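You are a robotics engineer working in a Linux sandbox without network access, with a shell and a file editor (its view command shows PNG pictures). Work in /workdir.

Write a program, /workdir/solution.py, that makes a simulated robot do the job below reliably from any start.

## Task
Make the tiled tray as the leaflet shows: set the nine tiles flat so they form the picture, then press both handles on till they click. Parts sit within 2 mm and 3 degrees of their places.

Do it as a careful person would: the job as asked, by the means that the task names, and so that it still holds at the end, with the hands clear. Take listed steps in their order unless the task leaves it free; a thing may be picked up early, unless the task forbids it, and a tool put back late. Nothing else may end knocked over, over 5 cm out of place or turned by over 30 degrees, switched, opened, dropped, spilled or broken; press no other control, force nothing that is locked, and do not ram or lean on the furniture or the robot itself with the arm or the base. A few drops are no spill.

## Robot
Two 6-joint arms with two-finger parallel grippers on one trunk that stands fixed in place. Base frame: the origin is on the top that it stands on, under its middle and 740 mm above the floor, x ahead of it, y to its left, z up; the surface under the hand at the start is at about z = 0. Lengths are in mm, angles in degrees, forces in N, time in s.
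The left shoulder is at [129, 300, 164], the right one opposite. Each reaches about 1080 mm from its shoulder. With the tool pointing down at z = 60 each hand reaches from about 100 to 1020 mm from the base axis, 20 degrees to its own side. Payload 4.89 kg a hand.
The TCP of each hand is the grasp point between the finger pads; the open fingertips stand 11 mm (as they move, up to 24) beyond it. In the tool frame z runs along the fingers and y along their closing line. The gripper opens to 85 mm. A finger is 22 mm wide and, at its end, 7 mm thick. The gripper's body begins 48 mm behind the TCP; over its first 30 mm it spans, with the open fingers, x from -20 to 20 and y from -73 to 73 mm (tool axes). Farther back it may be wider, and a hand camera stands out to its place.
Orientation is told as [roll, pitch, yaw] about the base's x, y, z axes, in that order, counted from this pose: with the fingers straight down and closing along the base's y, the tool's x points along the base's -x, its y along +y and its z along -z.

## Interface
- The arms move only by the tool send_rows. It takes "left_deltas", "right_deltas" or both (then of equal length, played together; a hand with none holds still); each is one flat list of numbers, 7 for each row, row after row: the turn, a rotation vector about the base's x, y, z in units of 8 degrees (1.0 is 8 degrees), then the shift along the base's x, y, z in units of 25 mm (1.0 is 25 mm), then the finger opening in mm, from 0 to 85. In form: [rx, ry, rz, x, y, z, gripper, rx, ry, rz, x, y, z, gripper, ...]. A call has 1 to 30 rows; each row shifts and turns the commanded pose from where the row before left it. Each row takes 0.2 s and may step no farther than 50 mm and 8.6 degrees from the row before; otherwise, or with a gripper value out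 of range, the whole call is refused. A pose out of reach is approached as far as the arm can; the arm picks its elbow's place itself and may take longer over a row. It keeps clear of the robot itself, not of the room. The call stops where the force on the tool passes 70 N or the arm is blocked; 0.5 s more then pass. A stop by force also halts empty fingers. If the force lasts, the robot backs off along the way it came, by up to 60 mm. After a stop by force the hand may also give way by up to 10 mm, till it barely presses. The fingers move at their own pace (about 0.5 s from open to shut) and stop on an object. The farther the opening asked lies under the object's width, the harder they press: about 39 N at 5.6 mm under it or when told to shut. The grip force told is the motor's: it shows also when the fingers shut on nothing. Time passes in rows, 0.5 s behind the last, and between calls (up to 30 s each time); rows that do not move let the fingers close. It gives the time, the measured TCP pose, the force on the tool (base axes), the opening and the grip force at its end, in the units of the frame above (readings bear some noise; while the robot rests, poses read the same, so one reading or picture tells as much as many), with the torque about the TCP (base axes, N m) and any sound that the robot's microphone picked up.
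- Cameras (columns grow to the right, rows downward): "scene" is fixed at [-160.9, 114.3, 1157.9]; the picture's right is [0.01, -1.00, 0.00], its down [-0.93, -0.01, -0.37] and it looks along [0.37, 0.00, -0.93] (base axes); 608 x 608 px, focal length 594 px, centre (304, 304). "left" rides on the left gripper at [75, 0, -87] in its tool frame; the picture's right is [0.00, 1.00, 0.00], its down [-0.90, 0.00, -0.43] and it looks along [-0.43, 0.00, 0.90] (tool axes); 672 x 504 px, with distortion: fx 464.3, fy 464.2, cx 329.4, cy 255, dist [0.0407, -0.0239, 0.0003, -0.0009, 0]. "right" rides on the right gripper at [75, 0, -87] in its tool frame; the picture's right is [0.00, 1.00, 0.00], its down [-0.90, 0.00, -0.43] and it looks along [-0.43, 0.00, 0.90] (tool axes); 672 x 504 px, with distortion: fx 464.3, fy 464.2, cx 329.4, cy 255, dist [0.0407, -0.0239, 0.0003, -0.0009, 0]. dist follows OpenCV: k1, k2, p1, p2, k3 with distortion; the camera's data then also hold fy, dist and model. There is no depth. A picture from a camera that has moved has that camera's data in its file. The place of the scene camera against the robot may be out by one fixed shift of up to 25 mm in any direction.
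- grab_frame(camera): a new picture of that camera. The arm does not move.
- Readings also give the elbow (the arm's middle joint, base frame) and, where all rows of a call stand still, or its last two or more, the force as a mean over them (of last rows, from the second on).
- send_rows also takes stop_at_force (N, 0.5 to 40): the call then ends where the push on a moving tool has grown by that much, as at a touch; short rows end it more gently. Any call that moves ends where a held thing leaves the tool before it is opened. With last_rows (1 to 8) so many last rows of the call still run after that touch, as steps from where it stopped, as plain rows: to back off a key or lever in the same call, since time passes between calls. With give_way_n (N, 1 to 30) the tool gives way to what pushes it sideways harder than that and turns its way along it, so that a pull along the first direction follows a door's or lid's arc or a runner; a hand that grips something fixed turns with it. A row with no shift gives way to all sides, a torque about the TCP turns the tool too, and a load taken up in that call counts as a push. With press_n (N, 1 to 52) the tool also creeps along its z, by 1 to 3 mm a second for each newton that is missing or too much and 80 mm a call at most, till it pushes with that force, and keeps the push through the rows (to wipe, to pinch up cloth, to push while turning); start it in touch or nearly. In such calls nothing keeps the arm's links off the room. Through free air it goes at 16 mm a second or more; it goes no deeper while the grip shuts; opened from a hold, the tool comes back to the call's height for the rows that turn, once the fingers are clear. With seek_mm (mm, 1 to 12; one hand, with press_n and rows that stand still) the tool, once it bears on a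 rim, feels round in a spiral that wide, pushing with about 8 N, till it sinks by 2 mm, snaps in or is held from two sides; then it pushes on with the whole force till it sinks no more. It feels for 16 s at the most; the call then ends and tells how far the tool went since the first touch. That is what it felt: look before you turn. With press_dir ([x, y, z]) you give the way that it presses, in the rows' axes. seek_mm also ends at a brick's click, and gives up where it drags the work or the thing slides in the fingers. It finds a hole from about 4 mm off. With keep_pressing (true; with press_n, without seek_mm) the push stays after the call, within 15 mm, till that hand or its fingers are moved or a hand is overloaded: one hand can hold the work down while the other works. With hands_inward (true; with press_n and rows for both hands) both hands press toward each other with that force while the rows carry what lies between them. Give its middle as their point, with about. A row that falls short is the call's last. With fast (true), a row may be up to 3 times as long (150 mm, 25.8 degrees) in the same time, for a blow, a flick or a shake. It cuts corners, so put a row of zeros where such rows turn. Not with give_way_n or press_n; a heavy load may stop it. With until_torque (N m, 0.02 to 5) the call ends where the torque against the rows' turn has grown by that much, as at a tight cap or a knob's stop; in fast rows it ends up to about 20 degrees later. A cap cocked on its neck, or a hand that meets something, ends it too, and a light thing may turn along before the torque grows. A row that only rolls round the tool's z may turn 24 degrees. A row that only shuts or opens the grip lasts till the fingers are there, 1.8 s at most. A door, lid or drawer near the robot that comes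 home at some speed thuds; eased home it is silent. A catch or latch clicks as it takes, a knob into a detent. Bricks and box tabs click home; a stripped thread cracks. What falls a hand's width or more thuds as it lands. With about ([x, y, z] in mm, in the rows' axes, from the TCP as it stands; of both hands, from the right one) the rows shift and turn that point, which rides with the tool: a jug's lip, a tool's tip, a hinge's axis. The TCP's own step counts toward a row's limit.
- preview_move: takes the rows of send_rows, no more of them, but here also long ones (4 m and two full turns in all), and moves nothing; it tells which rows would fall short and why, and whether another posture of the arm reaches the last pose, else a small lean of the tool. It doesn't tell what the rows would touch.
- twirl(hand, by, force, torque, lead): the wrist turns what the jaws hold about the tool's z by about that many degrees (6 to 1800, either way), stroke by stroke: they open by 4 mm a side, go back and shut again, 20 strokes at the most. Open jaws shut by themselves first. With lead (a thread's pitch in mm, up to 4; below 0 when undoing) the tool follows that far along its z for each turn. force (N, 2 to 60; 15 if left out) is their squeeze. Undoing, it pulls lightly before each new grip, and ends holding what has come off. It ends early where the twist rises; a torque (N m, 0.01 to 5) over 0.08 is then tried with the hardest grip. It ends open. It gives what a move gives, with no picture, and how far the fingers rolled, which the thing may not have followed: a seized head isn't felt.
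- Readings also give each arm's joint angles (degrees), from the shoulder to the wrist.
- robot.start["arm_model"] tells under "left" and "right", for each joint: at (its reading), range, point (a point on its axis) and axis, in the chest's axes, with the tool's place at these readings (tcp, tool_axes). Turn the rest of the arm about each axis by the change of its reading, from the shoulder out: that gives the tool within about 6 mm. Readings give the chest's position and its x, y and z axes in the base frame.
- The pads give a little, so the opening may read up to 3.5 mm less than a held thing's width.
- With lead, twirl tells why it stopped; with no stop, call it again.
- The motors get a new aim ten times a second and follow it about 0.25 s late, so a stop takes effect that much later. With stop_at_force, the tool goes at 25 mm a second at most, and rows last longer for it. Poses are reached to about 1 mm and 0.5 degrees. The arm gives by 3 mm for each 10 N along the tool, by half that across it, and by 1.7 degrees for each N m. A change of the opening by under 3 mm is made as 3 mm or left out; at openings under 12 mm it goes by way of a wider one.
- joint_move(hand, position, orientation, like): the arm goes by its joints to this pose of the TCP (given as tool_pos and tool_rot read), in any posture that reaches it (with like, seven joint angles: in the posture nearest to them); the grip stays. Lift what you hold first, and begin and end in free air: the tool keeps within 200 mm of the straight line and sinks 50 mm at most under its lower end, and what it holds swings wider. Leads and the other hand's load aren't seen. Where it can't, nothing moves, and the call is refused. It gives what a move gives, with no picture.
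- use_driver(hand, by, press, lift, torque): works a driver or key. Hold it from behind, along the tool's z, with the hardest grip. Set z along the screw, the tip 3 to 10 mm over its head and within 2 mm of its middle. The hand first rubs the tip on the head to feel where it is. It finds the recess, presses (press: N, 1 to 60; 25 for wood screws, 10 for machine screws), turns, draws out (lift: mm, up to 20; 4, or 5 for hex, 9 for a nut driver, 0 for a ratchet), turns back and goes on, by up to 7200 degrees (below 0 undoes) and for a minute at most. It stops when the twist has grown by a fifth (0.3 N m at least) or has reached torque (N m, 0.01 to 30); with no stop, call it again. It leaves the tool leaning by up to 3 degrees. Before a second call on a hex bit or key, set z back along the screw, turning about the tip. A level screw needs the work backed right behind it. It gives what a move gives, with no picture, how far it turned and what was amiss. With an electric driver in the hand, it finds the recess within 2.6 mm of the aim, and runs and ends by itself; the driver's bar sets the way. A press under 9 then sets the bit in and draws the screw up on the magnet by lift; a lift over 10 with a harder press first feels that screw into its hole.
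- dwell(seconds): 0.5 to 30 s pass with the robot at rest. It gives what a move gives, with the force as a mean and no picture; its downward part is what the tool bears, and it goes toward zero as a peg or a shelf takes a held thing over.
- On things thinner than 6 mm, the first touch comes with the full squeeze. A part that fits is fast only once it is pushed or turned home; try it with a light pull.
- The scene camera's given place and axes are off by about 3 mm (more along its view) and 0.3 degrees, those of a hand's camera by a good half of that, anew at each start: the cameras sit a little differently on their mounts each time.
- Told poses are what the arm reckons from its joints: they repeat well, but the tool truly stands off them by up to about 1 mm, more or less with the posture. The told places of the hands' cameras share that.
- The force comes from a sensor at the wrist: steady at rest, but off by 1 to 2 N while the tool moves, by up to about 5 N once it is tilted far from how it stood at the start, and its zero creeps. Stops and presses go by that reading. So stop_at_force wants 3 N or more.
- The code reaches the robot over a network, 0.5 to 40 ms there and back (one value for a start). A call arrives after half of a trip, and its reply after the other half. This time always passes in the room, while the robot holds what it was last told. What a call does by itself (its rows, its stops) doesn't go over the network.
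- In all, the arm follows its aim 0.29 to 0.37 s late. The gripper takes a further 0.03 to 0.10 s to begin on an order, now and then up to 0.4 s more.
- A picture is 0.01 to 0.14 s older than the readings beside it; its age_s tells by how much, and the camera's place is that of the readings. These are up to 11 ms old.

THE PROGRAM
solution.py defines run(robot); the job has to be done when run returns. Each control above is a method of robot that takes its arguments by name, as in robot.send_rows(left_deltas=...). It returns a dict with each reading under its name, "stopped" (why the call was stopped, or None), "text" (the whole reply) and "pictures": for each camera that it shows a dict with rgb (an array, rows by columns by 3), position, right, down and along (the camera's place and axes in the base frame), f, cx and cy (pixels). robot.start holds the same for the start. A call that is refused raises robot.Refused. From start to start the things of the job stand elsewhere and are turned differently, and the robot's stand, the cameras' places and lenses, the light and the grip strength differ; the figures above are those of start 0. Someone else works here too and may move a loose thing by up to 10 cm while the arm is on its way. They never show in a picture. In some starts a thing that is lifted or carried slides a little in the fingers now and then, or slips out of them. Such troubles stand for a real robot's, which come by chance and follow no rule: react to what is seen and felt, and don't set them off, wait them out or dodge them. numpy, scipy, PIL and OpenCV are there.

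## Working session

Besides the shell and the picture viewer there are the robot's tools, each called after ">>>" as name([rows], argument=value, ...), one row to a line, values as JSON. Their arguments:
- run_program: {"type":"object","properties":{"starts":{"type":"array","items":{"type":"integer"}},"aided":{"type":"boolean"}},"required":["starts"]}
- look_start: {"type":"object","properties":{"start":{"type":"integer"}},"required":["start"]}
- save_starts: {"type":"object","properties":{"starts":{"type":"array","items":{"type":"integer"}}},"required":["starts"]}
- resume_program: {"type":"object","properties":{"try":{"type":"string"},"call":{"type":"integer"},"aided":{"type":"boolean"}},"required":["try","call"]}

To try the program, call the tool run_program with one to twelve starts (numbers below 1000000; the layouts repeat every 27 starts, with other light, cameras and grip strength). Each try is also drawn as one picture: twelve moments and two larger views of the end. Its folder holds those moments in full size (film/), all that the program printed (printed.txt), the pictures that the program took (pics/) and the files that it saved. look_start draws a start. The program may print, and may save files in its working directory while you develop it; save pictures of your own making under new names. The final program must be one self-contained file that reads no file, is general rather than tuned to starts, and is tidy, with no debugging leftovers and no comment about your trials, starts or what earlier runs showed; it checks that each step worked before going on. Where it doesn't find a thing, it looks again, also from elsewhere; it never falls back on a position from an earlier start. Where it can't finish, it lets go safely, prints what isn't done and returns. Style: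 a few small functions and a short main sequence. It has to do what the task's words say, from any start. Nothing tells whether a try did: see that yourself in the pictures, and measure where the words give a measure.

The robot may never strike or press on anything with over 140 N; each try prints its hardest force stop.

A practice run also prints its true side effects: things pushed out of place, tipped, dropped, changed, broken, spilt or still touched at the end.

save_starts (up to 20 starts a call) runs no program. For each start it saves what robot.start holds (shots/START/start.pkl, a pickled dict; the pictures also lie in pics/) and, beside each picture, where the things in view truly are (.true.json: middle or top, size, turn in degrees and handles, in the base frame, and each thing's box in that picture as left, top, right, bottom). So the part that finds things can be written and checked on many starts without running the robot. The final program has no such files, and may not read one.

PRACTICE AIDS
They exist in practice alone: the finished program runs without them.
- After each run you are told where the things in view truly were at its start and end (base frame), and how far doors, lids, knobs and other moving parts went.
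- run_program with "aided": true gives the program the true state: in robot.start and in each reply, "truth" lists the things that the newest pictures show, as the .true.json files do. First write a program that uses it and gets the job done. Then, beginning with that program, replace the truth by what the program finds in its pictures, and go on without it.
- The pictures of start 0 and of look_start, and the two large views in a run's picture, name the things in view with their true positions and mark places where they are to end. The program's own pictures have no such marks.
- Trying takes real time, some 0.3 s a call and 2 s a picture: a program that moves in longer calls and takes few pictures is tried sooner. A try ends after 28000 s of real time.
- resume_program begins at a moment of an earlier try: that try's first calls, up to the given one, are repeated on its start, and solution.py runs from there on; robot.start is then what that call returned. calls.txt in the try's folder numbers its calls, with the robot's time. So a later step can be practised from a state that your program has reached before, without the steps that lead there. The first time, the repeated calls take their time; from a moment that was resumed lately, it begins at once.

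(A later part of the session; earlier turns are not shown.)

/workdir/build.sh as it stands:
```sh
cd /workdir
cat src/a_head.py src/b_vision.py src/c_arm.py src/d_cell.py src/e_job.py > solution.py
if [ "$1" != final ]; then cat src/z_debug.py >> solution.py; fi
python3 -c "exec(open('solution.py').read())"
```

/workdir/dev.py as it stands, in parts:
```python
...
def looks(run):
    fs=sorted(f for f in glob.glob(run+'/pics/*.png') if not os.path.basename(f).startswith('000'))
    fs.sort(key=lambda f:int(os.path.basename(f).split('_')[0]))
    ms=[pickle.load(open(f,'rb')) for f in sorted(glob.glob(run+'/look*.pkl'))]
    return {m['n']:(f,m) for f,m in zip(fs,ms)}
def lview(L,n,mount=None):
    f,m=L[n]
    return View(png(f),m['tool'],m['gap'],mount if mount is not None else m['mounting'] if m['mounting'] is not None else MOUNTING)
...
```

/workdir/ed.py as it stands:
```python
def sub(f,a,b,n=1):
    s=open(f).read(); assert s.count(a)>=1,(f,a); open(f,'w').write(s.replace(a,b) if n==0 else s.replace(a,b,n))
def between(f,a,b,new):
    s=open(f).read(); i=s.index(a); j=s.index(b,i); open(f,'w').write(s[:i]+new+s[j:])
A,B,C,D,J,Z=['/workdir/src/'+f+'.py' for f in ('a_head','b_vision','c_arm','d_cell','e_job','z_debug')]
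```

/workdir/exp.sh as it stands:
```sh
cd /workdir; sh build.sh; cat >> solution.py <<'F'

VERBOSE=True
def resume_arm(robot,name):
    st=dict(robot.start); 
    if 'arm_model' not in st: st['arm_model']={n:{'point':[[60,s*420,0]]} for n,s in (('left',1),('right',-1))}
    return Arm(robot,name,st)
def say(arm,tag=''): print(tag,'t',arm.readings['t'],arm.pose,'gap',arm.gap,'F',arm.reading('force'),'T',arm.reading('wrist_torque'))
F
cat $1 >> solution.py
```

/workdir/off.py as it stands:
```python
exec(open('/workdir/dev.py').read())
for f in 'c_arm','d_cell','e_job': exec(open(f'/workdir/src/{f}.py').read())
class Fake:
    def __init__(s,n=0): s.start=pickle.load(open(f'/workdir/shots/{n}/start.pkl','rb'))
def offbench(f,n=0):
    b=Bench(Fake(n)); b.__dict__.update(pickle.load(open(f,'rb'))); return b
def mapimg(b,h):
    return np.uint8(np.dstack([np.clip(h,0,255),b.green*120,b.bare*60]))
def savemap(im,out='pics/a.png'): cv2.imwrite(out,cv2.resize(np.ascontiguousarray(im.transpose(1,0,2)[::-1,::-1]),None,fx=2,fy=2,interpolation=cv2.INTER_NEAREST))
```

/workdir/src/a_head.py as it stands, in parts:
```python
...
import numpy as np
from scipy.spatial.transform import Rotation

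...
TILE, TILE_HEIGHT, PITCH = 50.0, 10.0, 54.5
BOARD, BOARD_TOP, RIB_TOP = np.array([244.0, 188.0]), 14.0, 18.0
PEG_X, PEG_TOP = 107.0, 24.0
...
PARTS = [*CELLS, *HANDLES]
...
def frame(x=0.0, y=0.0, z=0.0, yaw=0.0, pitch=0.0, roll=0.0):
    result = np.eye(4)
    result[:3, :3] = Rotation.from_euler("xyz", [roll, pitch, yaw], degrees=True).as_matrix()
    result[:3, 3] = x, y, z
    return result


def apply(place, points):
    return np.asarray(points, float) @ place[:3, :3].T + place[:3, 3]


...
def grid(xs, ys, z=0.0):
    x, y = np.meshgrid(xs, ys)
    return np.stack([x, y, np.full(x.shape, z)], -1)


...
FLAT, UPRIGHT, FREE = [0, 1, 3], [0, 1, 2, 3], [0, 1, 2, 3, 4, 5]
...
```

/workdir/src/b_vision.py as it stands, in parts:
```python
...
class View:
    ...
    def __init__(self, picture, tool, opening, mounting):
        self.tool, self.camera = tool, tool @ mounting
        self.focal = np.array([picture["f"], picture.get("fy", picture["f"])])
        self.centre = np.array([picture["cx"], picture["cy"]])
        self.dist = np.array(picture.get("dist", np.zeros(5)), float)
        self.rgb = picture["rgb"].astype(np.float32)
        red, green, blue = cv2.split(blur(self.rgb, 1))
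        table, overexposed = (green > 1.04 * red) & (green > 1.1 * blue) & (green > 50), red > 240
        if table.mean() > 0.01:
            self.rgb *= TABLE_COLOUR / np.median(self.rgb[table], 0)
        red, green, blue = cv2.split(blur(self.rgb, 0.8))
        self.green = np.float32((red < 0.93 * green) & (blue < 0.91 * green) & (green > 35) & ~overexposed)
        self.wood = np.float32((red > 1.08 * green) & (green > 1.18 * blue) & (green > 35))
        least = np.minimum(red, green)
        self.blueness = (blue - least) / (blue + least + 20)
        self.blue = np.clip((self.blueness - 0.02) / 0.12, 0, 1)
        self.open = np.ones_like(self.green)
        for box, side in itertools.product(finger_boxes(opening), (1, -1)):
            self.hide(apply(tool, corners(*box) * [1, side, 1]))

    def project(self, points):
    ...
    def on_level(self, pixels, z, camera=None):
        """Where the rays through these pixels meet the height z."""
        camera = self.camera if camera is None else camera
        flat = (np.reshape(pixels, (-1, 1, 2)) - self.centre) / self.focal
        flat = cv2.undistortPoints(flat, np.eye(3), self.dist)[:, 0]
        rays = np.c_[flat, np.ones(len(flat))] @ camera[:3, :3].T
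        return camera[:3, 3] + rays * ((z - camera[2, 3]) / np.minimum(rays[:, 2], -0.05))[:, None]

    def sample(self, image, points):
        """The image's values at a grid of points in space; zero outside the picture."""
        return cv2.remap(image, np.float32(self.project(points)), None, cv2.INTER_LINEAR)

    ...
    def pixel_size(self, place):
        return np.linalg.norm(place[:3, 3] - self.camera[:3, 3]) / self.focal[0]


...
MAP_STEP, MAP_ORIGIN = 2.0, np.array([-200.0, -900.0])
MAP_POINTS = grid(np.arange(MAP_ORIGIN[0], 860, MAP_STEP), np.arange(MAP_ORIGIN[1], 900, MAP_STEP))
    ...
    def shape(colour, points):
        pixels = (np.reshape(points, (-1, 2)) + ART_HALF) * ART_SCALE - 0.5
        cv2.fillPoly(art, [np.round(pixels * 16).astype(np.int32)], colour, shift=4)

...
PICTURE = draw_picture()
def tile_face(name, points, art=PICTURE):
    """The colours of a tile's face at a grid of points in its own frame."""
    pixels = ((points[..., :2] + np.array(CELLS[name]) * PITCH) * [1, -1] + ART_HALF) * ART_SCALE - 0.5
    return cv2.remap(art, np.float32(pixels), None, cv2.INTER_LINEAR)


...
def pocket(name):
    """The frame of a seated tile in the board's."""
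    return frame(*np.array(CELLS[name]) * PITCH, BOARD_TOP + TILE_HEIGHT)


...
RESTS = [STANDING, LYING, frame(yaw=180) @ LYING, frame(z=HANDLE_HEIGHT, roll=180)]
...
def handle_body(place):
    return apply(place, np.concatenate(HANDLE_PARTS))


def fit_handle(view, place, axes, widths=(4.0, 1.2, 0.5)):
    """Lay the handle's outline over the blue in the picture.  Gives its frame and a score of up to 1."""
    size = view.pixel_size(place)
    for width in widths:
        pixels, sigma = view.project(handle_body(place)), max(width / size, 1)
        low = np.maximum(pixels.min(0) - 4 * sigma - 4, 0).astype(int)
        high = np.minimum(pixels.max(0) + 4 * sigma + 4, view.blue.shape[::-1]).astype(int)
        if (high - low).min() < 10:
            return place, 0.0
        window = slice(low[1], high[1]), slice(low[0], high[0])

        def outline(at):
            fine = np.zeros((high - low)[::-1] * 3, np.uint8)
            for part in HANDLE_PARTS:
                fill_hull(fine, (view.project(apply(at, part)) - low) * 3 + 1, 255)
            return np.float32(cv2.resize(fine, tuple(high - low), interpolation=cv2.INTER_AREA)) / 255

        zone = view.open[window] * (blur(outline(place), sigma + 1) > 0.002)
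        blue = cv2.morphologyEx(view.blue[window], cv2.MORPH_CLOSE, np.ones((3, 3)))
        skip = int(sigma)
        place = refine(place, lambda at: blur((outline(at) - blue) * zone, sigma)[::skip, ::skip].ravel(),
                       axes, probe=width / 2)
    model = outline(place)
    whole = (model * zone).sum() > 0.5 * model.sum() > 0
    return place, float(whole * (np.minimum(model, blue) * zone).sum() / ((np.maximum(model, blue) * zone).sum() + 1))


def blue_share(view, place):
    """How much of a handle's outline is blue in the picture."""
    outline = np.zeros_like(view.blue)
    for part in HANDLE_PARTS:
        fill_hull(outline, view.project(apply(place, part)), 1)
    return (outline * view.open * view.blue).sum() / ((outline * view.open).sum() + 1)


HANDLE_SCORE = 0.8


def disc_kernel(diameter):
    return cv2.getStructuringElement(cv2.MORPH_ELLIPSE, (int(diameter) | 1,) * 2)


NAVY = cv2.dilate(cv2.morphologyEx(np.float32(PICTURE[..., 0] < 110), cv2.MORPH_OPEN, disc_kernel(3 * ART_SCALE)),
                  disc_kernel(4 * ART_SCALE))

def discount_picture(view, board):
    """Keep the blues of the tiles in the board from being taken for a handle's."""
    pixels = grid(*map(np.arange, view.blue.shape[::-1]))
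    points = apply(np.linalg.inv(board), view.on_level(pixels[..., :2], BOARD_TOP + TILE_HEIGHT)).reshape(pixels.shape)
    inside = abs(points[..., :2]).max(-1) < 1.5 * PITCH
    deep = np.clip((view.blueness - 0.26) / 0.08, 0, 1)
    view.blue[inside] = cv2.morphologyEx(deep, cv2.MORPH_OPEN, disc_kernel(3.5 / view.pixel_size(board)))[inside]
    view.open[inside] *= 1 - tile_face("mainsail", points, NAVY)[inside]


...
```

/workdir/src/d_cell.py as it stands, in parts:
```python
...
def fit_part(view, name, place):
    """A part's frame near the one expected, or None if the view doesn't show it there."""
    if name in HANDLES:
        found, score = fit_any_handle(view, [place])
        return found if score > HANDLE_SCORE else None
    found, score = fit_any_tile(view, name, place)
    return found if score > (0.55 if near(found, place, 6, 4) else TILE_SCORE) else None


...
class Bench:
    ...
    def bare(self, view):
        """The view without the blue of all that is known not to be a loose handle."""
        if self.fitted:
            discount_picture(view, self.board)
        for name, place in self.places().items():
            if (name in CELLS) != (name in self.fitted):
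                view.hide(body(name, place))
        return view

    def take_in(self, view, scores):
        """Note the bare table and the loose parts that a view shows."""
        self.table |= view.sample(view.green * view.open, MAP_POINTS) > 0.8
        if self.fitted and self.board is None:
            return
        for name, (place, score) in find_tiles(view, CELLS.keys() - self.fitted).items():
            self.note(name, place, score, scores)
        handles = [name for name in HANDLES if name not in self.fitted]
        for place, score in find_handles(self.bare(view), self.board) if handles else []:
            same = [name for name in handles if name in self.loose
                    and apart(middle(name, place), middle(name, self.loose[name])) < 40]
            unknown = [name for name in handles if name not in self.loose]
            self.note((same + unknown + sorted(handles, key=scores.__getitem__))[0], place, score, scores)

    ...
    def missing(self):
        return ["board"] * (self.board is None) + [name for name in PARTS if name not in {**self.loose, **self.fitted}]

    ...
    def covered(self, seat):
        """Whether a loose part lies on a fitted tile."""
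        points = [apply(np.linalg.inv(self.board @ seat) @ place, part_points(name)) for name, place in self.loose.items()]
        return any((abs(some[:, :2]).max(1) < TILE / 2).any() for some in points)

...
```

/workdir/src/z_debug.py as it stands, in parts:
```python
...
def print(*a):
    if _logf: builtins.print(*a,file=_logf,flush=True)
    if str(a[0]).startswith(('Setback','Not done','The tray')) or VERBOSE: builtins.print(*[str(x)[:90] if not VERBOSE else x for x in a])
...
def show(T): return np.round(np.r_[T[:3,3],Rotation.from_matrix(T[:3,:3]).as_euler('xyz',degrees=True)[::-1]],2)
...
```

View /workdir/pics/a.png

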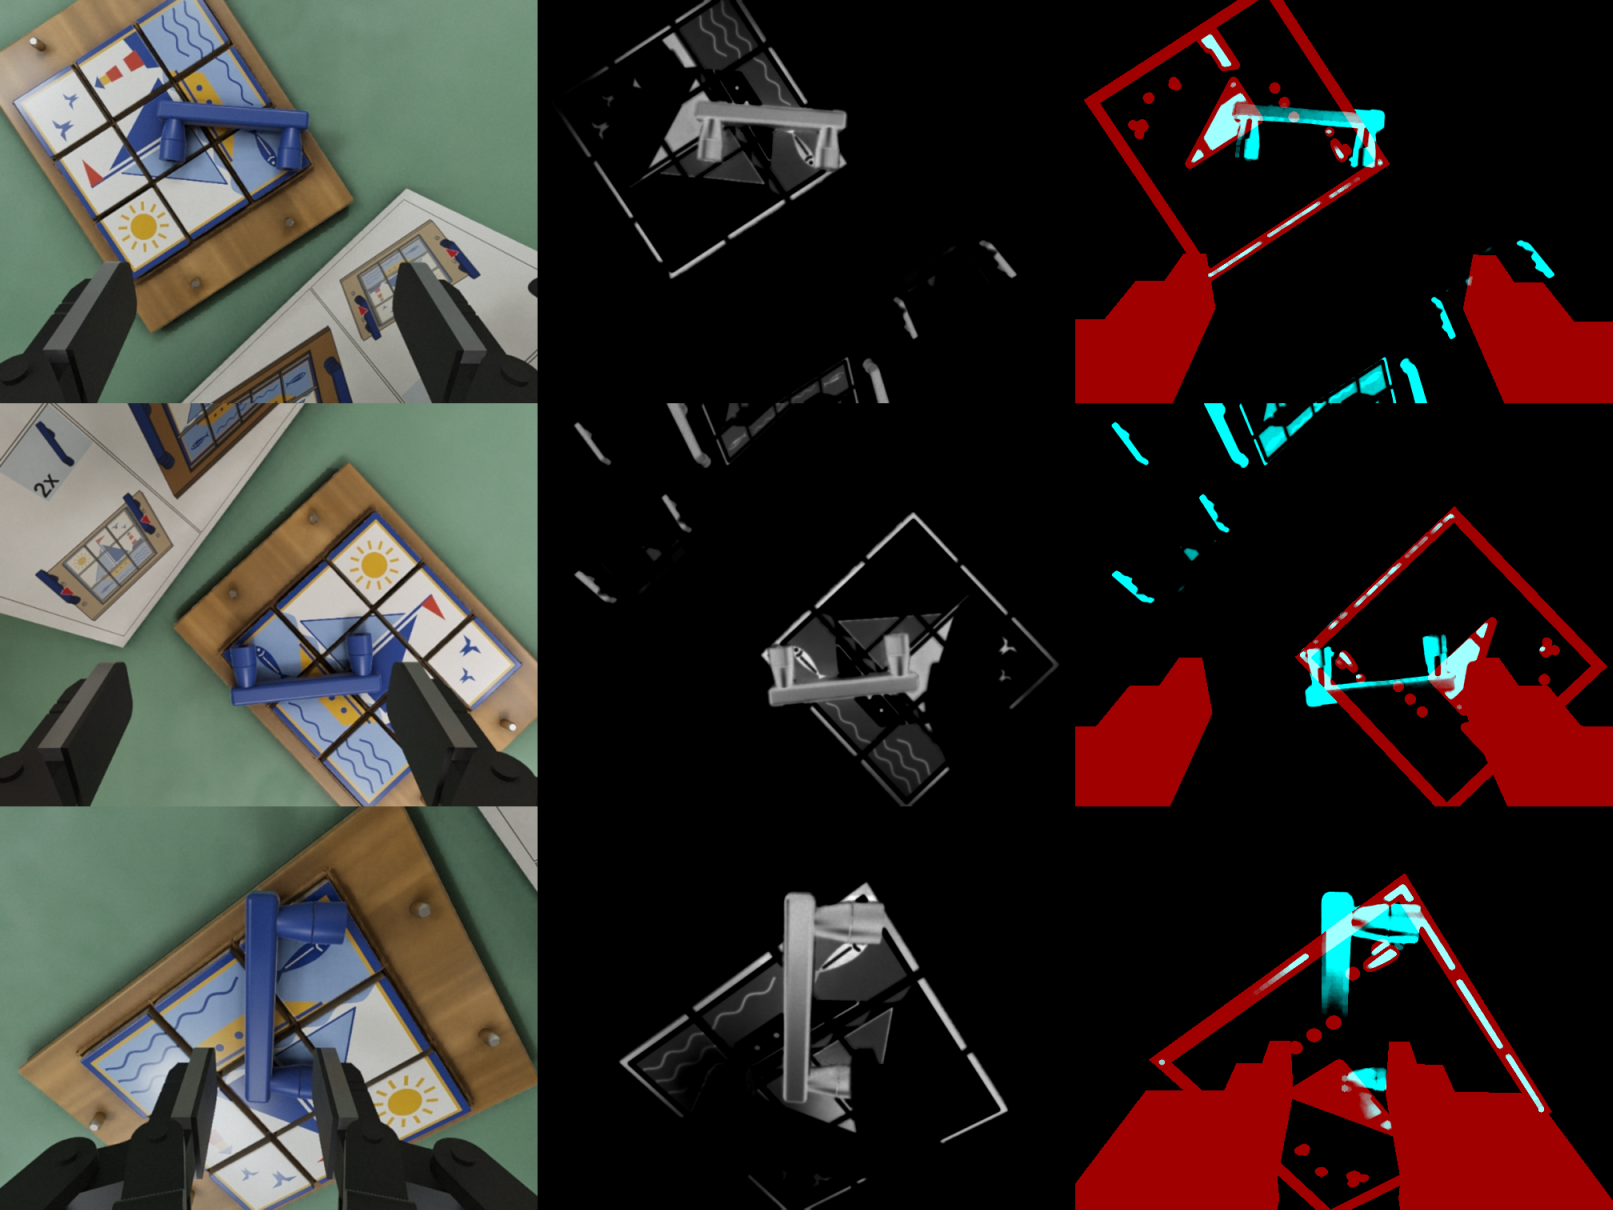

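View /workdir/pics/b.png

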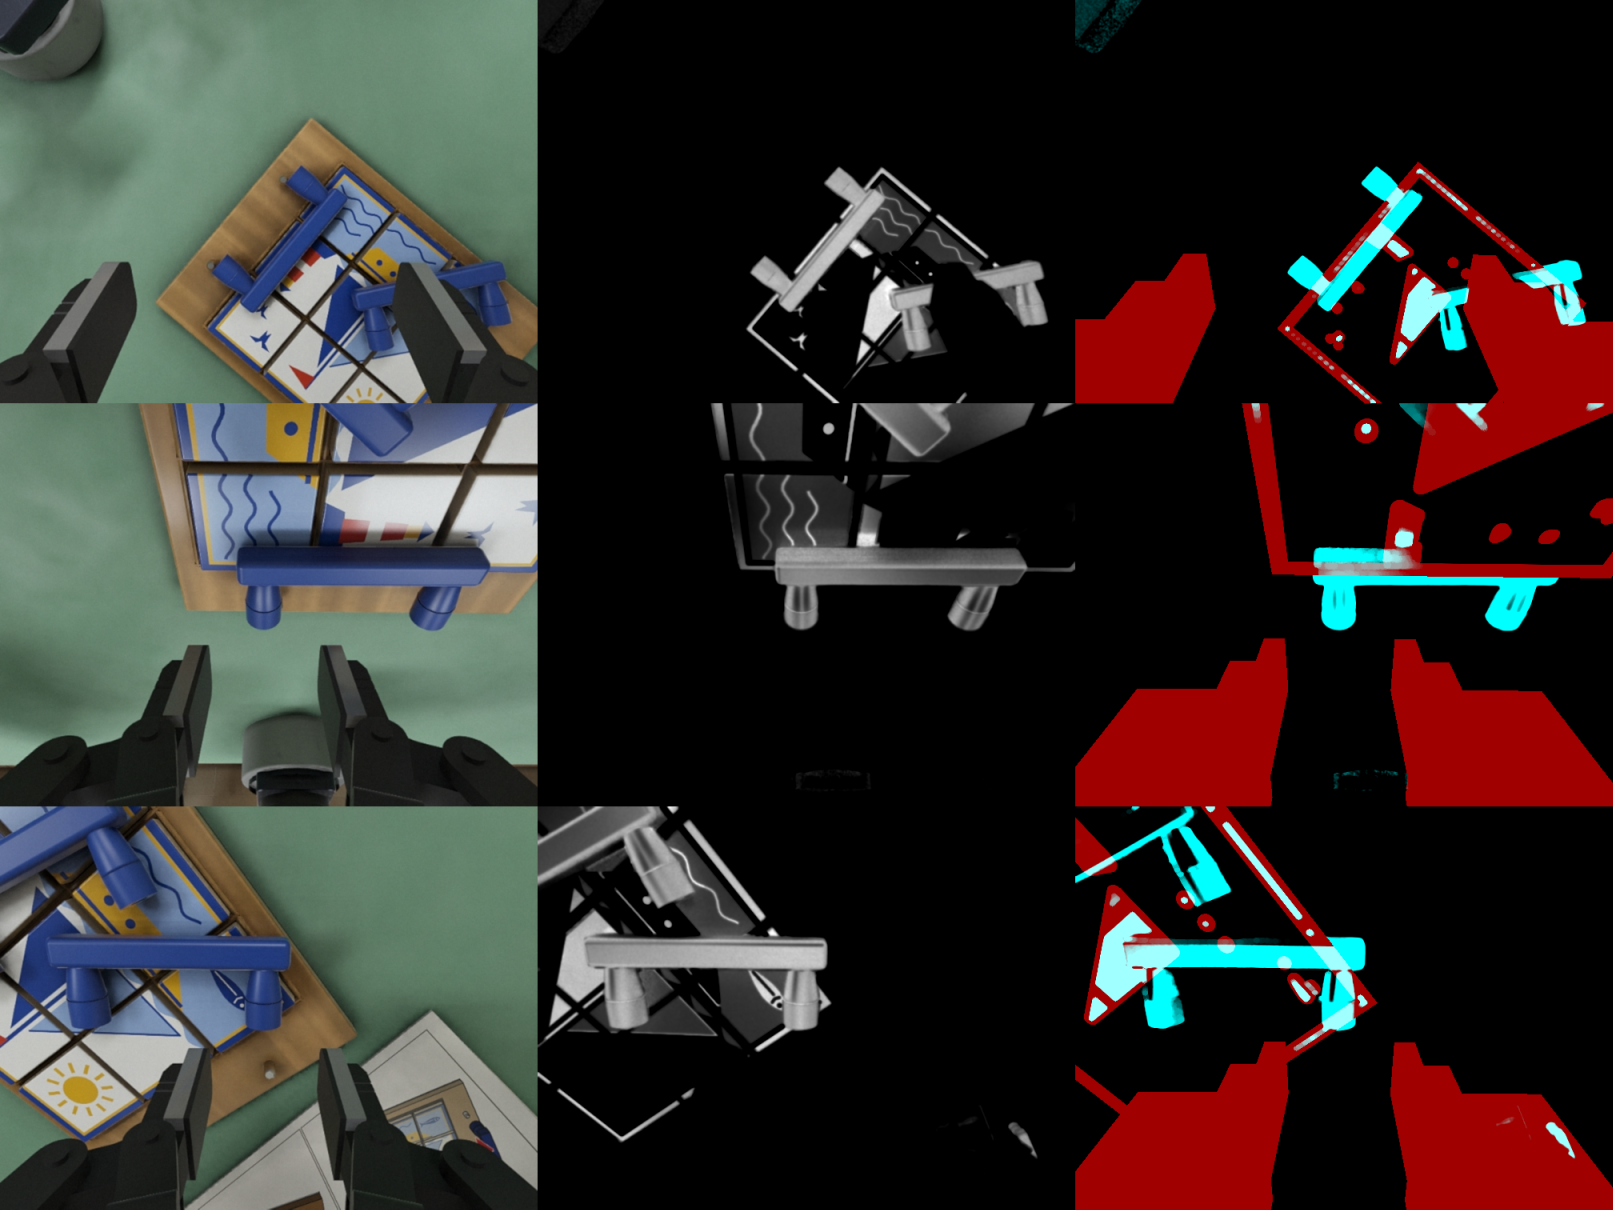

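```bash
cd /workdir && cat > t24.py <<'E'
exec(open('/workdir/off.py').read())
import re
SKY=cv2.erode(np.float32((abs(PICTURE-[160,175,198]).max(2)<6)),disc_kernel(5*8))
G=grid(np.arange(-80,80,1.),np.arange(-80,80,1.))
m=tile_face('mainsail',G,SKY)>.5
low=[]
for d in sorted(glob.glob('runs/02[4-9]_start*')+glob.glob('runs/030_start*')):
    if not os.path.exists(d+'/log.txt'): continue
    t=open(d+'/log.txt').read()
    for mm in re.finditer(r'fit (\w+ handle) look (\d+) .* ([\d.]+)\n',t): low.append((float(mm[3]),d,int(mm[2])))
    if 'The tray is made' not in t: continue
    mm=re.findall(r'board by \w+ \[(.*?)\] look (\d+)',t)[-1]
    b=frame(*[float(x) for x in mm[0].split()]); L=looks(d); v=lview(L,int(mm[1]))
    P=apply(b,G+[0,0,24]); s=v.sample(v.blueness,P)[m&(v.sample(v.open,P)>.9)]
    H=apply(b,grid([-107,107],np.arange(-50,50,1.),56)); h=v.sample(v.blueness,H)[v.sample(v.open,H)>.9]
    print(d,'sky',np.percentile(s,[5,50,95,99.5]),'bar',np.percentile(h,[2,20,50,95]))
low.sort(); print(low[:12])
ims=[]
for s,d,n in [x for x in low if x[0]>.7][:6]:
    L=looks(d); v=lview(L,n); ims.append(np.hstack([cv2.imread(L[n][0]),np.uint8(np.dstack([v.blue*255]*3))]))
cv2.imwrite('pics/a.png',cv2.resize(np.vstack([np.hstack(ims[i:i+2]) for i in (0,2,4)]),None,fx=.65,fy=.65,interpolation=cv2.INTER_AREA))
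E
python3 t24.py
```

```text
runs/025_start10 sky [-0.1   0.07  0.08  0.09] bar [0.19 0.26 0.32 0.4 ]
runs/025_start11 sky [-0.09  0.08  0.09  0.09] bar [0.17 0.23 0.27 0.4 ]
runs/025_start13 sky [-0.04  0.1   0.11  0.12] bar [0.28 0.31 0.37 0.4 ]
runs/025_start14 sky [-0.08  0.1   0.11  0.11] bar [0.17 0.25 0.31 0.42]
runs/025_start15 sky [-0.09  0.08  0.1   0.1 ] bar [0.32 0.34 0.37 0.41]
runs/025_start16 sky [-0.12  0.08  0.1   0.1 ] bar [0.28 0.33 0.36 0.4 ]
runs/025_start17 sky [-0.01  0.09  0.1   0.11] bar [0.32 0.35 0.37 0.4 ]
runs/025_start7 sky [-0.05  0.09  0.1   0.11] bar [0.2  0.24 0.26 0.39]
runs/026_start18 sky [-0.06  0.09  0.1   0.11] bar [0.18 0.21 0.24 0.41]
runs/026_start20 sky [-0.09  0.09  0.1   0.1 ] bar [0.23 0.34 0.38 0.41]
runs/026_start22 sky [-0.12  0.09  0.1   0.1 ] bar [0.17 0.21 0.24 0.41]
runs/026_start23 sky [-0.11  0.1   0.11  0.12] bar [0.29 0.34 0.38 0.42]
runs/026_start24 sky [-0.08  0.07  0.08  0.08] bar [0.26 0.3  0.37 0.39]
runs/026_start25 sky [-0.02  0.1   0.11  0.11] bar [0.2  0.25 0.27 0.38]
runs/026_start26 sky [-0.09  0.07  0.09  0.09] bar [0.3  0.35 0.37 0.4 ]
runs/029_start17 sky [-0.02  0.09  0.11  0.11] bar [0.33 0.36 0.38 0.41]
runs/029_start19 sky [-0.04  0.09  0.1   0.11] bar [0.21 0.27 0.36 0.41]
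runs/029_start20 sky [-0.1   0.08  0.1   0.1 ] bar [0.3  0.37 0.39 0.42]
runs/029_start21 sky [-0.09  0.1   0.12  0.12] bar [0.21 0.27 0.39 0.44]
runs/029_start22 sky [-0.18  0.08  0.1   0.11] bar [0.17 0.21 0.24 0.41]
runs/030_start100 sky [-0.03  0.1   0.11  0.12] bar [0.19 0.29 0.37 0.42]
runs/030_start101 sky [-0.09  0.1   0.12  0.12] bar [0.26 0.37 0.4  0.44]
runs/030_start102 sky [-0.04  0.11  0.13  0.13] bar [0.16 0.23 0.39 0.45]
runs/030_start103 sky [-0.09  0.07  0.09  0.1 ] bar [0.18 0.21 0.24 0.42]
runs/030_start104 sky [-0.13  0.07  0.08  0.09] bar [0.26 0.29 0.36 0.39]
runs/030_start105 sky [-0.07  0.05  0.07  0.07] bar [0.26 0.29 0.36 0.39]
runs/030_start106 sky [-0.1   0.08  0.09  0.1 ] bar [0.21 0.25 0.27 0.38]
runs/030_start107 sky [-0.07  0.11  0.12  0.12] bar [0.31 0.35 0.38 0.41]
runs/030_start108 sky [-0.02  0.1   0.11  0.12] bar [0.2  0.25 0.28 0.39]
runs/030_start24 sky [-0.1   0.07  0.09  0.09] bar [0.27 0.3  0.38 0.4 ]
[(0.25, 'runs/025_start7', 55), (0.8, 'runs/026_start25', 55), (0.83, 'runs/030_start108', 63), (0.84, 'runs/025_start11', 60), (0.85, 'runs/025_start7', 60), (0.85, 'runs/030_start106', 62), (0.86, 'runs/025_start14', 55), (0.86, 'runs/026_start25', 63), (0.88, 'runs/030_start100', 66), (0.89, 'runs/026_start18', 62), (0.9, 'runs/025_start13', 60), (0.9, 'runs/025_start16', 65)]
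```

View /workdir/pics/a.png

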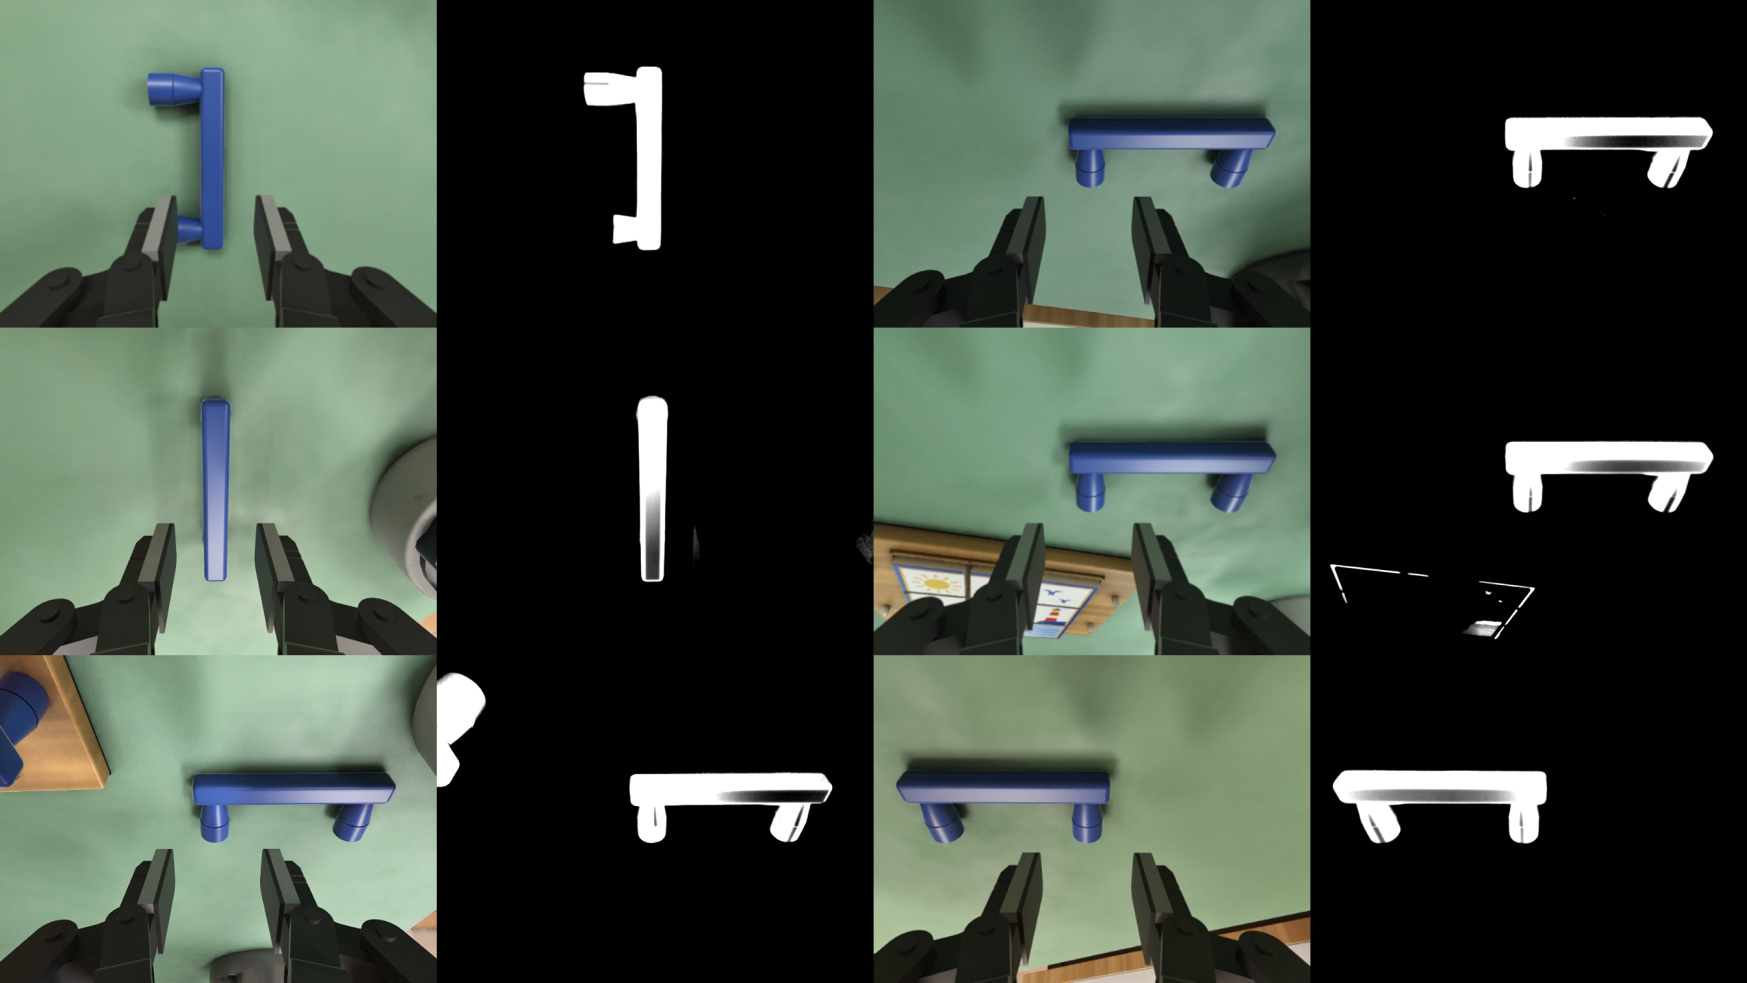

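```bash
cd /workdir && cat > /tmp/e.py <<'E'
exec(open('/workdir/ed.py').read())
sub(A,"from scipy.spatial.transform","from scipy.ndimage import binary_fill_holes\nfrom scipy.spatial.transform")
sub(B,"""        blue = cv2.morphologyEx(view.blue[window], cv2.MORPH_CLOSE, np.ones((3, 3)))
        skip = int(sigma)
""","""        blue, skip = without_glare(view.blue[window] * view.open[window]), int(sigma)
""")
sub(B,"def fit_handle(view",'''def without_glare(blue):
    """A mask of blue with the holes filled that highlights leave in it."""
    blue = cv2.morphologyEx(blue, cv2.MORPH_CLOSE, np.ones((3, 3)))
    return np.maximum(blue, cv2.erode(np.float32(binary_fill_holes(blue > 0.5)), None))


def fit_handle(view''')
sub(B,"return (outline * view.open * view.blue).sum()","return (outline * without_glare(view.blue * view.open)).sum()")
s=open(B).read(); i=s.index("def discount_picture")
open(B,'w').write(s[:i]+'''def allow_for_tray(view, board):
    """Keep the blues of the tiles in the board from being taken for a handle's."""
    pixels = grid(*map(np.arange, view.blue.shape[::-1]))
    points = apply(np.linalg.inv(board), view.on_level(pixels[..., :2], TILES_TOP)).reshape(pixels.shape)
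    inside, deep = abs(points[..., :2]).max(-1) < 1.5 * PITCH, np.clip((view.blueness - 0.13) / 0.06, 0, 1)
    view.blue[inside] = cv2.morphologyEx(deep, cv2.MORPH_OPEN, disc_kernel(3 / view.pixel_size(board)))[inside]
    view.open[inside] *= 1 - tile_face("mainsail", points, NAVY)[inside]
    view.tray = board


def support(view, place):
    """Whether a handle reaches the tray, and how far it is above the tray or the table."""
    if view.tray is None:
        return False, handle_body(place)[:, 2].min()
    points = apply(np.linalg.inv(view.tray), handle_body(place))
    outside = (abs(points[:, :2]) - BOARD / 2).max(1)
    ground = np.select([abs(points[:, :2]).max(1) < 1.4 * PITCH, outside < -3], [TILES_TOP, BOARD_TOP])
    return outside.min() < 8, (points[:, 2] - ground).min()


def fit_any_handle(view, places):
    """The best fit from several frames in which a handle could rest.  On the tray it may be tilted."""
    fits = sorted((fit_handle(view, place, FLAT) for place in places), key=score_of, reverse=True)
    for place, score in fits[:3]:
        if score > 0.4 and support(view, place)[0]:
            place, score = fit_handle(view, place, FREE)
            fits.append((place @ frame(yaw=180 * (place[2, 1] < 0)), score - 0.03))
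    return max((fit for fit in fits if -4 < support(view, fit[0])[1] < 8), key=score_of, default=(None, 0))


def find_handles(view):
    """The handles that the view shows on the table or on the tray: [(frame, score)]."""
    blue = np.uint8(view.sample(view.blue * view.open, MAP_POINTS + [0, 0, 15]) > 0.5)
    unseen = view.sample(view.open, MAP_POINTS + [0, 0, 15]) < 0.9
    blue |= cv2.morphologyEx(blue, cv2.MORPH_CLOSE, disc_kernel(15)) & unseen
    found = []
    for contour in cv2.findContours(blue, cv2.RETR_EXTERNAL, cv2.CHAIN_APPROX_NONE)[0]:
        centre, size, angle = cv2.minAreaRect(contour)
        if 75 < max(size) * MAP_STEP < 170 and 8 < min(size) * MAP_STEP < 75:
            pixel = view.project(np.r_[np.array(centre) * MAP_STEP + MAP_ORIGIN, 15])
            spots = [frame(*view.on_level(pixel, level + 15)[0, :2], level, angle + 90 * (size[1] > size[0]))
                     for level in (0, TILES_TOP)]
            spots = spots if support(view, spots[1])[0] else spots[:1]
            found.append(fit_any_handle(view, [spot @ rest for spot in spots for rest in RESTS]))
    return [fit for fit in found if fit[1] > HANDLE_SCORE]


''')
sub(A,"BOARD, BOARD_TOP, RIB_TOP = np.array([244.0, 188.0]), 14.0, 18.0","BOARD, BOARD_TOP, RIB_TOP, TILES_TOP = np.array([244.0, 188.0]), 14.0, 18.0, 24.0")
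sub(B,"* PITCH, BOARD_TOP + TILE_HEIGHT)","* PITCH, TILES_TOP)")
sub(B,"        self.open = np.ones_like(self.green)\n","        self.open, self.tray = np.ones_like(self.green), None\n")
sub(D,"discount_picture(view, self.board)","allow_for_tray(view, self.board)")
sub(D,"find_handles(self.bare(view), self.board)","find_handles(self.bare(view))")
sub(D,'''        """Whether a loose part lies on a fitted tile."""''','''        """Whether a loose or missing part may be lying on a fitted tile."""''')
sub(D,"return any((abs(some[:, :2]).max(1) < TILE / 2).any() for some in points)","return bool(self.missing()) or any((abs(some[:, :2]).max(1) < TILE / 2).any() for some in points)")
E
python3 /tmp/e.py; sh build.sh; cat > t23.py <<'E'
exec(open('/workdir/off.py').read())
board=frame(336.6,-23.1,0,179.1)
for run,ns in (('032',[21,22,23,31,32,33,34]),('033',[21,22,23,24,26,30,32,33,34,108,113,114,115,116,117,119,120,121,123,124,125,126,134,135,136,137,138,139,140,154,206])):
    L=looks(f'runs/{run}_start108')
    for n in ns:
        t=time.time(); v=lview(L,n); allow_for_tray(v,board)
        print(run,n,[(show(p),round(s,2)) for p,s in find_handles(v)],'%.1fs'%(time.time()-t))
E
python3 t23.py
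```

```text
032 21 [(array([210.77, -20.9 ,  27.06, -95.82,   0.33, 120.6 ]), 0.92)] 1.4s
032 22 [(array([210.98, -21.28,  24.87, -95.82,   0.22, 116.62]), 0.93)] 1.4s
032 23 [(array([211.53, -21.04,  25.94, -95.78,   0.37, 116.09]), 0.94)] 0.9s
032 31 [(array([210.92, -18.57,  27.97, -96.94,  -0.07, 124.05]), 0.92)] 1.3s
032 32 [(array([212.29, -19.35,  26.26, -96.84,   0.27, 118.69]), 0.93)] 1.3s
032 33 [(array([211.27, -18.29,  28.19, -96.95,  -0.91, 124.32]), 0.92)] 1.3s
032 34 [(array([212.04, -18.76,  25.89, -97.  ,   0.37, 118.52]), 0.93)] 1.4s
033 21 [(array([ 385.4 ,    4.67,   33.91, -128.73,    0.  ,   94.  ]), 0.85)] 1.2s
033 22 [(array([ 385.33,    4.57,   33.91, -128.67,   -0.  ,   94.  ]), 0.85)] 1.3s
033 23 [(array([ 386.89,    2.21,   33.91, -129.07,   -0.  ,   94.  ]), 0.85)] 1.3s
033 24 [(array([ 387.54,    5.26,   33.91, -128.91,    0.  ,   94.  ]), 0.82)] 1.3s
033 26 [] 0.2s
033 30 [(array([312.05, 321.66,   9.91,  24.01,   0.  ,  94.  ]), 0.87)] 0.4s
033 32 [(array([312.65, 323.93,   9.91,  23.91,   0.  ,  94.  ]), 0.9), (array([ 387.26,    3.9 ,   33.91, -127.84,    0.  ,   94.  ]), 0.83)] 1.1s
033 33 [(array([ 385.69,    4.72,   33.91, -128.09,   -0.  ,   94.  ]), 0.84)] 1.1s
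033 34 [(array([ 385.7 ,    4.25,   33.91, -128.33,    0.  ,   94.  ]), 0.91)] 2.5s
033 108 [(array([312.63, 321.89,   9.91,  24.27,   0.  ,  94.  ]), 0.97)] 1.1s
033 113 [(array([232.99, -13.81,  33.91,  89.08,  -0.  ,  94.  ]), 0.92)] 1.9s
033 114 [(array([ 385.8 ,    4.84,   33.91, -128.07,    0.  ,   94.  ]), 0.84), (array([231.94, -14.05,  33.91,  88.08,  -0.  ,  94.  ]), 0.88)] 2.9s
033 115 [(array([233.21, -13.83,  33.91,  87.65,  -0.  ,  94.  ]), 0.85)] 2.3s
033 116 [(array([ 386.59,    4.76,   33.91, -127.91,    0.  ,   94.  ]), 0.84), (array([232.56, -14.14,  33.91,  89.1 ,   0.  ,  94.  ]), 0.93)] 2.6s
033 117 [(array([ 385.5 ,    4.78,   33.91, -128.32,   -0.  ,   94.  ]), 0.84), (array([231.41, -14.11,  33.91,  88.41,   0.  ,  94.  ]), 0.87)] 2.5s
033 119 [(array([ 386.91,    4.89,   33.91, -127.89,    0.  ,   94.  ]), 0.85), (array([232.72, -13.9 ,  33.91,  89.13,   0.  ,  94.  ]), 0.93)] 2.7s
033 120 [(array([ 385.63,    4.7 ,   33.91, -128.21,    0.  ,   94.  ]), 0.83), (array([232.04, -14.15,  33.91,  88.06,   0.  ,  94.  ]), 0.88)] 2.7s
033 121 [(array([232.04, -13.6 ,  33.91,  88.96,  -0.  ,  94.  ]), 0.94)] 5.6s
033 123 [] 0.2s
033 124 [] 0.2s
033 125 [(array([ 386.32,    3.41,   33.91, -128.29,    0.  ,   94.  ]), 0.86), (array([ 324.56,   -8.96,   33.91, -102.36,   -0.  ,   94.  ]), 0.89)] 2.7s
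033 126 [(array([ 386.51,    3.76,   33.91, -128.28,   -0.  ,   94.  ]), 0.87), (array([ 324.68,   -8.94,   33.91, -102.42,    0.  ,   94.  ]), 0.9)] 2.6s
033 134 [] 0.2s
033 135 [(array([ 385.5 ,    4.86,   33.91, -128.19,    0.  ,   94.  ]), 0.83), (array([ 323.48,   -8.17,   33.91, -102.43,    0.  ,   94.  ]), 0.87)] 2.5s
033 136 [(array([ 386.3 ,    3.89,   33.91, -127.93,    0.  ,   94.  ]), 0.88)] 4.8s
033 137 [(array([ 385.86,    4.75,   33.91, -128.2 ,    0.  ,   94.  ]), 0.84), (array([ 323.49,   -8.54,   33.91, -102.5 ,   -0.  ,   94.  ]), 0.84)] 3.0s
033 138 [(array([ 385.78,    4.68,   33.91, -128.2 ,    0.  ,   94.  ]), 0.85), (array([ 323.23,   -8.48,   33.91, -102.42,    0.  ,   94.  ]), 0.85)] 3.1s
033 139 [(array([ 385.92,    4.11,   33.91, -128.32,    0.  ,   94.  ]), 0.87), (array([ 323.45,   -8.81,   33.91, -102.83,    0.  ,   94.  ]), 0.85)] 3.3s
033 140 [] 0.2s
033 154 [(array([ 387.4 ,    5.17,   33.91, -128.05,    0.  ,   94.  ]), 0.83)] 2.5s
033 206 [] 0.2s
```

```bash
cd /workdir && cat > /tmp/e.py <<'E'
exec(open('/workdir/ed.py').read())
between(B,"def fit_any_handle(","def find_handles(",'''def fit_any_handle(view, places):
    """The best good fit from several frames in which a handle could rest.  On the tray it may be tilted."""
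    def good(fit):
        on_tray, gap = support(view, fit[0])
        return -4 < gap < 8 and fit[1] > (0.73 if on_tray else 0.8)

    fits = sorted((fit_handle(view, place, FLAT) for place in places), key=score_of, reverse=True)
    for place, score in fits[:3]:
        if score > 0.4 and support(view, place)[0]:
            place, score = fit_handle(view, place, FREE)
            fits.append((place @ frame(yaw=180 * (place[2, 1] < 0)), score - 0.03))
    return max(filter(good, fits), key=score_of, default=(None, 0))


''')
sub(B,"return [fit for fit in found if fit[1] > HANDLE_SCORE]","return [fit for fit in found if fit[0] is not None]")
sub(B,"HANDLE_SCORE = 0.8\n\n\n","")
sub(D,"""        found, score = fit_any_handle(view, [place])
        return found if score > HANDLE_SCORE else None
""","""        return fit_any_handle(view, [place])[0]
""")
E
python3 /tmp/e.py; cat >> x6.py <<'E'
_adv2=advance; _t0=[None]
def advance(bench,name):
    t=max(a.readings['t'] for a in bench.arms)
    if _t0[0] is None: _t0[0]=t
    if t-_t0[0]>1300: raise SystemExit('time limit')
    return _adv2(bench,name)
next_part=lambda b,a: next((n for n in PARTS if n not in b.fitted),None)
ATTEMPTS=40
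E
(echo "SEED=2; DROPS=8"; cat x6.py) > /tmp/x.py; sh exp.sh /tmp/x.py
```

```text
(no output)
```

>>> resume_program(try="030_start108", call=342)

```text
start 108: the program ran to its end; ended at 1764 s after 728 calls; force stops 0; side effects: none; picture: runs/034_start108/film.png
truly, at the start (base frame, mm): oak board middle [337.0, -23.0, 12.0], turned 179.0 degrees; sun tile middle [260.0, -336.0, 5.0], turned -121.0 degrees; flag tile middle [441.0, 246.0, 5.0], turned 43.0 degrees; swallow tile middle [313.0, 134.0, 5.0], turned 76.0 degrees; foresail tile middle [122.0, -108.0, 5.0], turned 29.0 degrees; mainsail tile middle [147.0, 169.0, 5.0], turned 3.0 degrees; lighthouse tile middle [157.0, 70.0, 5.0], turned -75.0 degrees; sardine tile middle [277.0, -188.0, 5.0], turned 95.0 degrees; hull tile middle [264.0, -478.0, 5.0], turned -86.0 degrees; tray handle middle [322.0, 303.0, 8.0], turned -66.0 degrees; tray handle middle [172.0, -326.0, 8.0], turned -1.0 degrees; grout box middle [692.0, 457.0, 85.0], turned -86.0 degrees; leaflet middle [605.0, -83.0, 133.0], turned -81.0 degrees
truly, at the end (base frame, mm): oak board middle [336.0, -23.0, 12.0], turned 179.0 degrees; sun tile middle [390.0, -78.0, 19.0], turned 179.0 degrees; flag tile middle [336.0, -77.0, 19.0], turned 179.0 degrees; swallow tile middle [282.0, -77.0, 19.0], turned 179.0 degrees; foresail tile middle [390.0, -25.0, 19.0], turned 179.0 degrees; mainsail tile middle [337.0, -23.0, 19.0], turned 179.0 degrees; lighthouse tile middle [282.0, -22.0, 19.0], turned 179.0 degrees; sardine tile middle [392.0, 30.0, 19.0], turned 179.0 degrees; hull tile middle [338.0, 31.0, 19.0], turned 179.0 degrees; wave tile middle [283.0, 32.0, 19.0], turned 179.0 degrees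; tray handle middle [443.0, -25.0, 35.0], turned -1.0 degrees; tray handle middle [229.0, -21.0, 35.0], turned 179.0 degrees
Setback: DROP 1 [-59.92 -39.91  56.5   57.2   -0.2   -0.2 ] look 20
Setback: slipped out
Setback: DROP 2 [99.81 -6.32 39.08 94.01  0.05  5.69] look 24
Setback: slipped out
Setback: the first handle isn't where it was
Setback: DROP 3 [ 45.76 -22.32  42.6   77.54  -0.1    0.2 ] look 37
Setback: slipped out
Setback: DROP 4 [94.31  6.63 38.5  90.86  0.    0.1 ] look 41
Setback: slipped out
Setback: the first handle isn't where it was
Setback: the first handle isn't where it was
Setback: the first handle isn't where it was
Setback: the first handle isn't where it was
Setback: the first handle isn't where it was
Setback: the first handle isn't where it was
Setback: the first handle isn't where it was
Setback: the first handle isn't where it was
Setback: no arm can take the first handle
Setback: the first handle isn't where it was
Setback: DROP 5 [ 36.26 -19.15  50.3   97.38   0.1    0.2 ] look 92
Setback: slipped out
Setback: DROP 6 [105.2   11.07  39.4   75.02  -0.2   -0.1 ] look 96
Setback: slipped out
Setback: the first handle isn't where it was
Setback: DROP 7 [-11.37  79.28  56.75  80.88  -0.09   0.62] look 103
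Setback: slipped out
Setback: the first handle isn't where it was
Setback: DROP 8 [-27.51 -58.96  42.8   64.66  -0.26   5.58] look 110
Setback: slipped out
Setback: the first handle has turned in the fingers
Setback: the left arm fell short: stopped in row 4 (left hand): the held thing left the tool; the c
Setback: the fingers didn't come down beside the first handle
Setback: the first handle has turned in the fingers
The tray is made.
```

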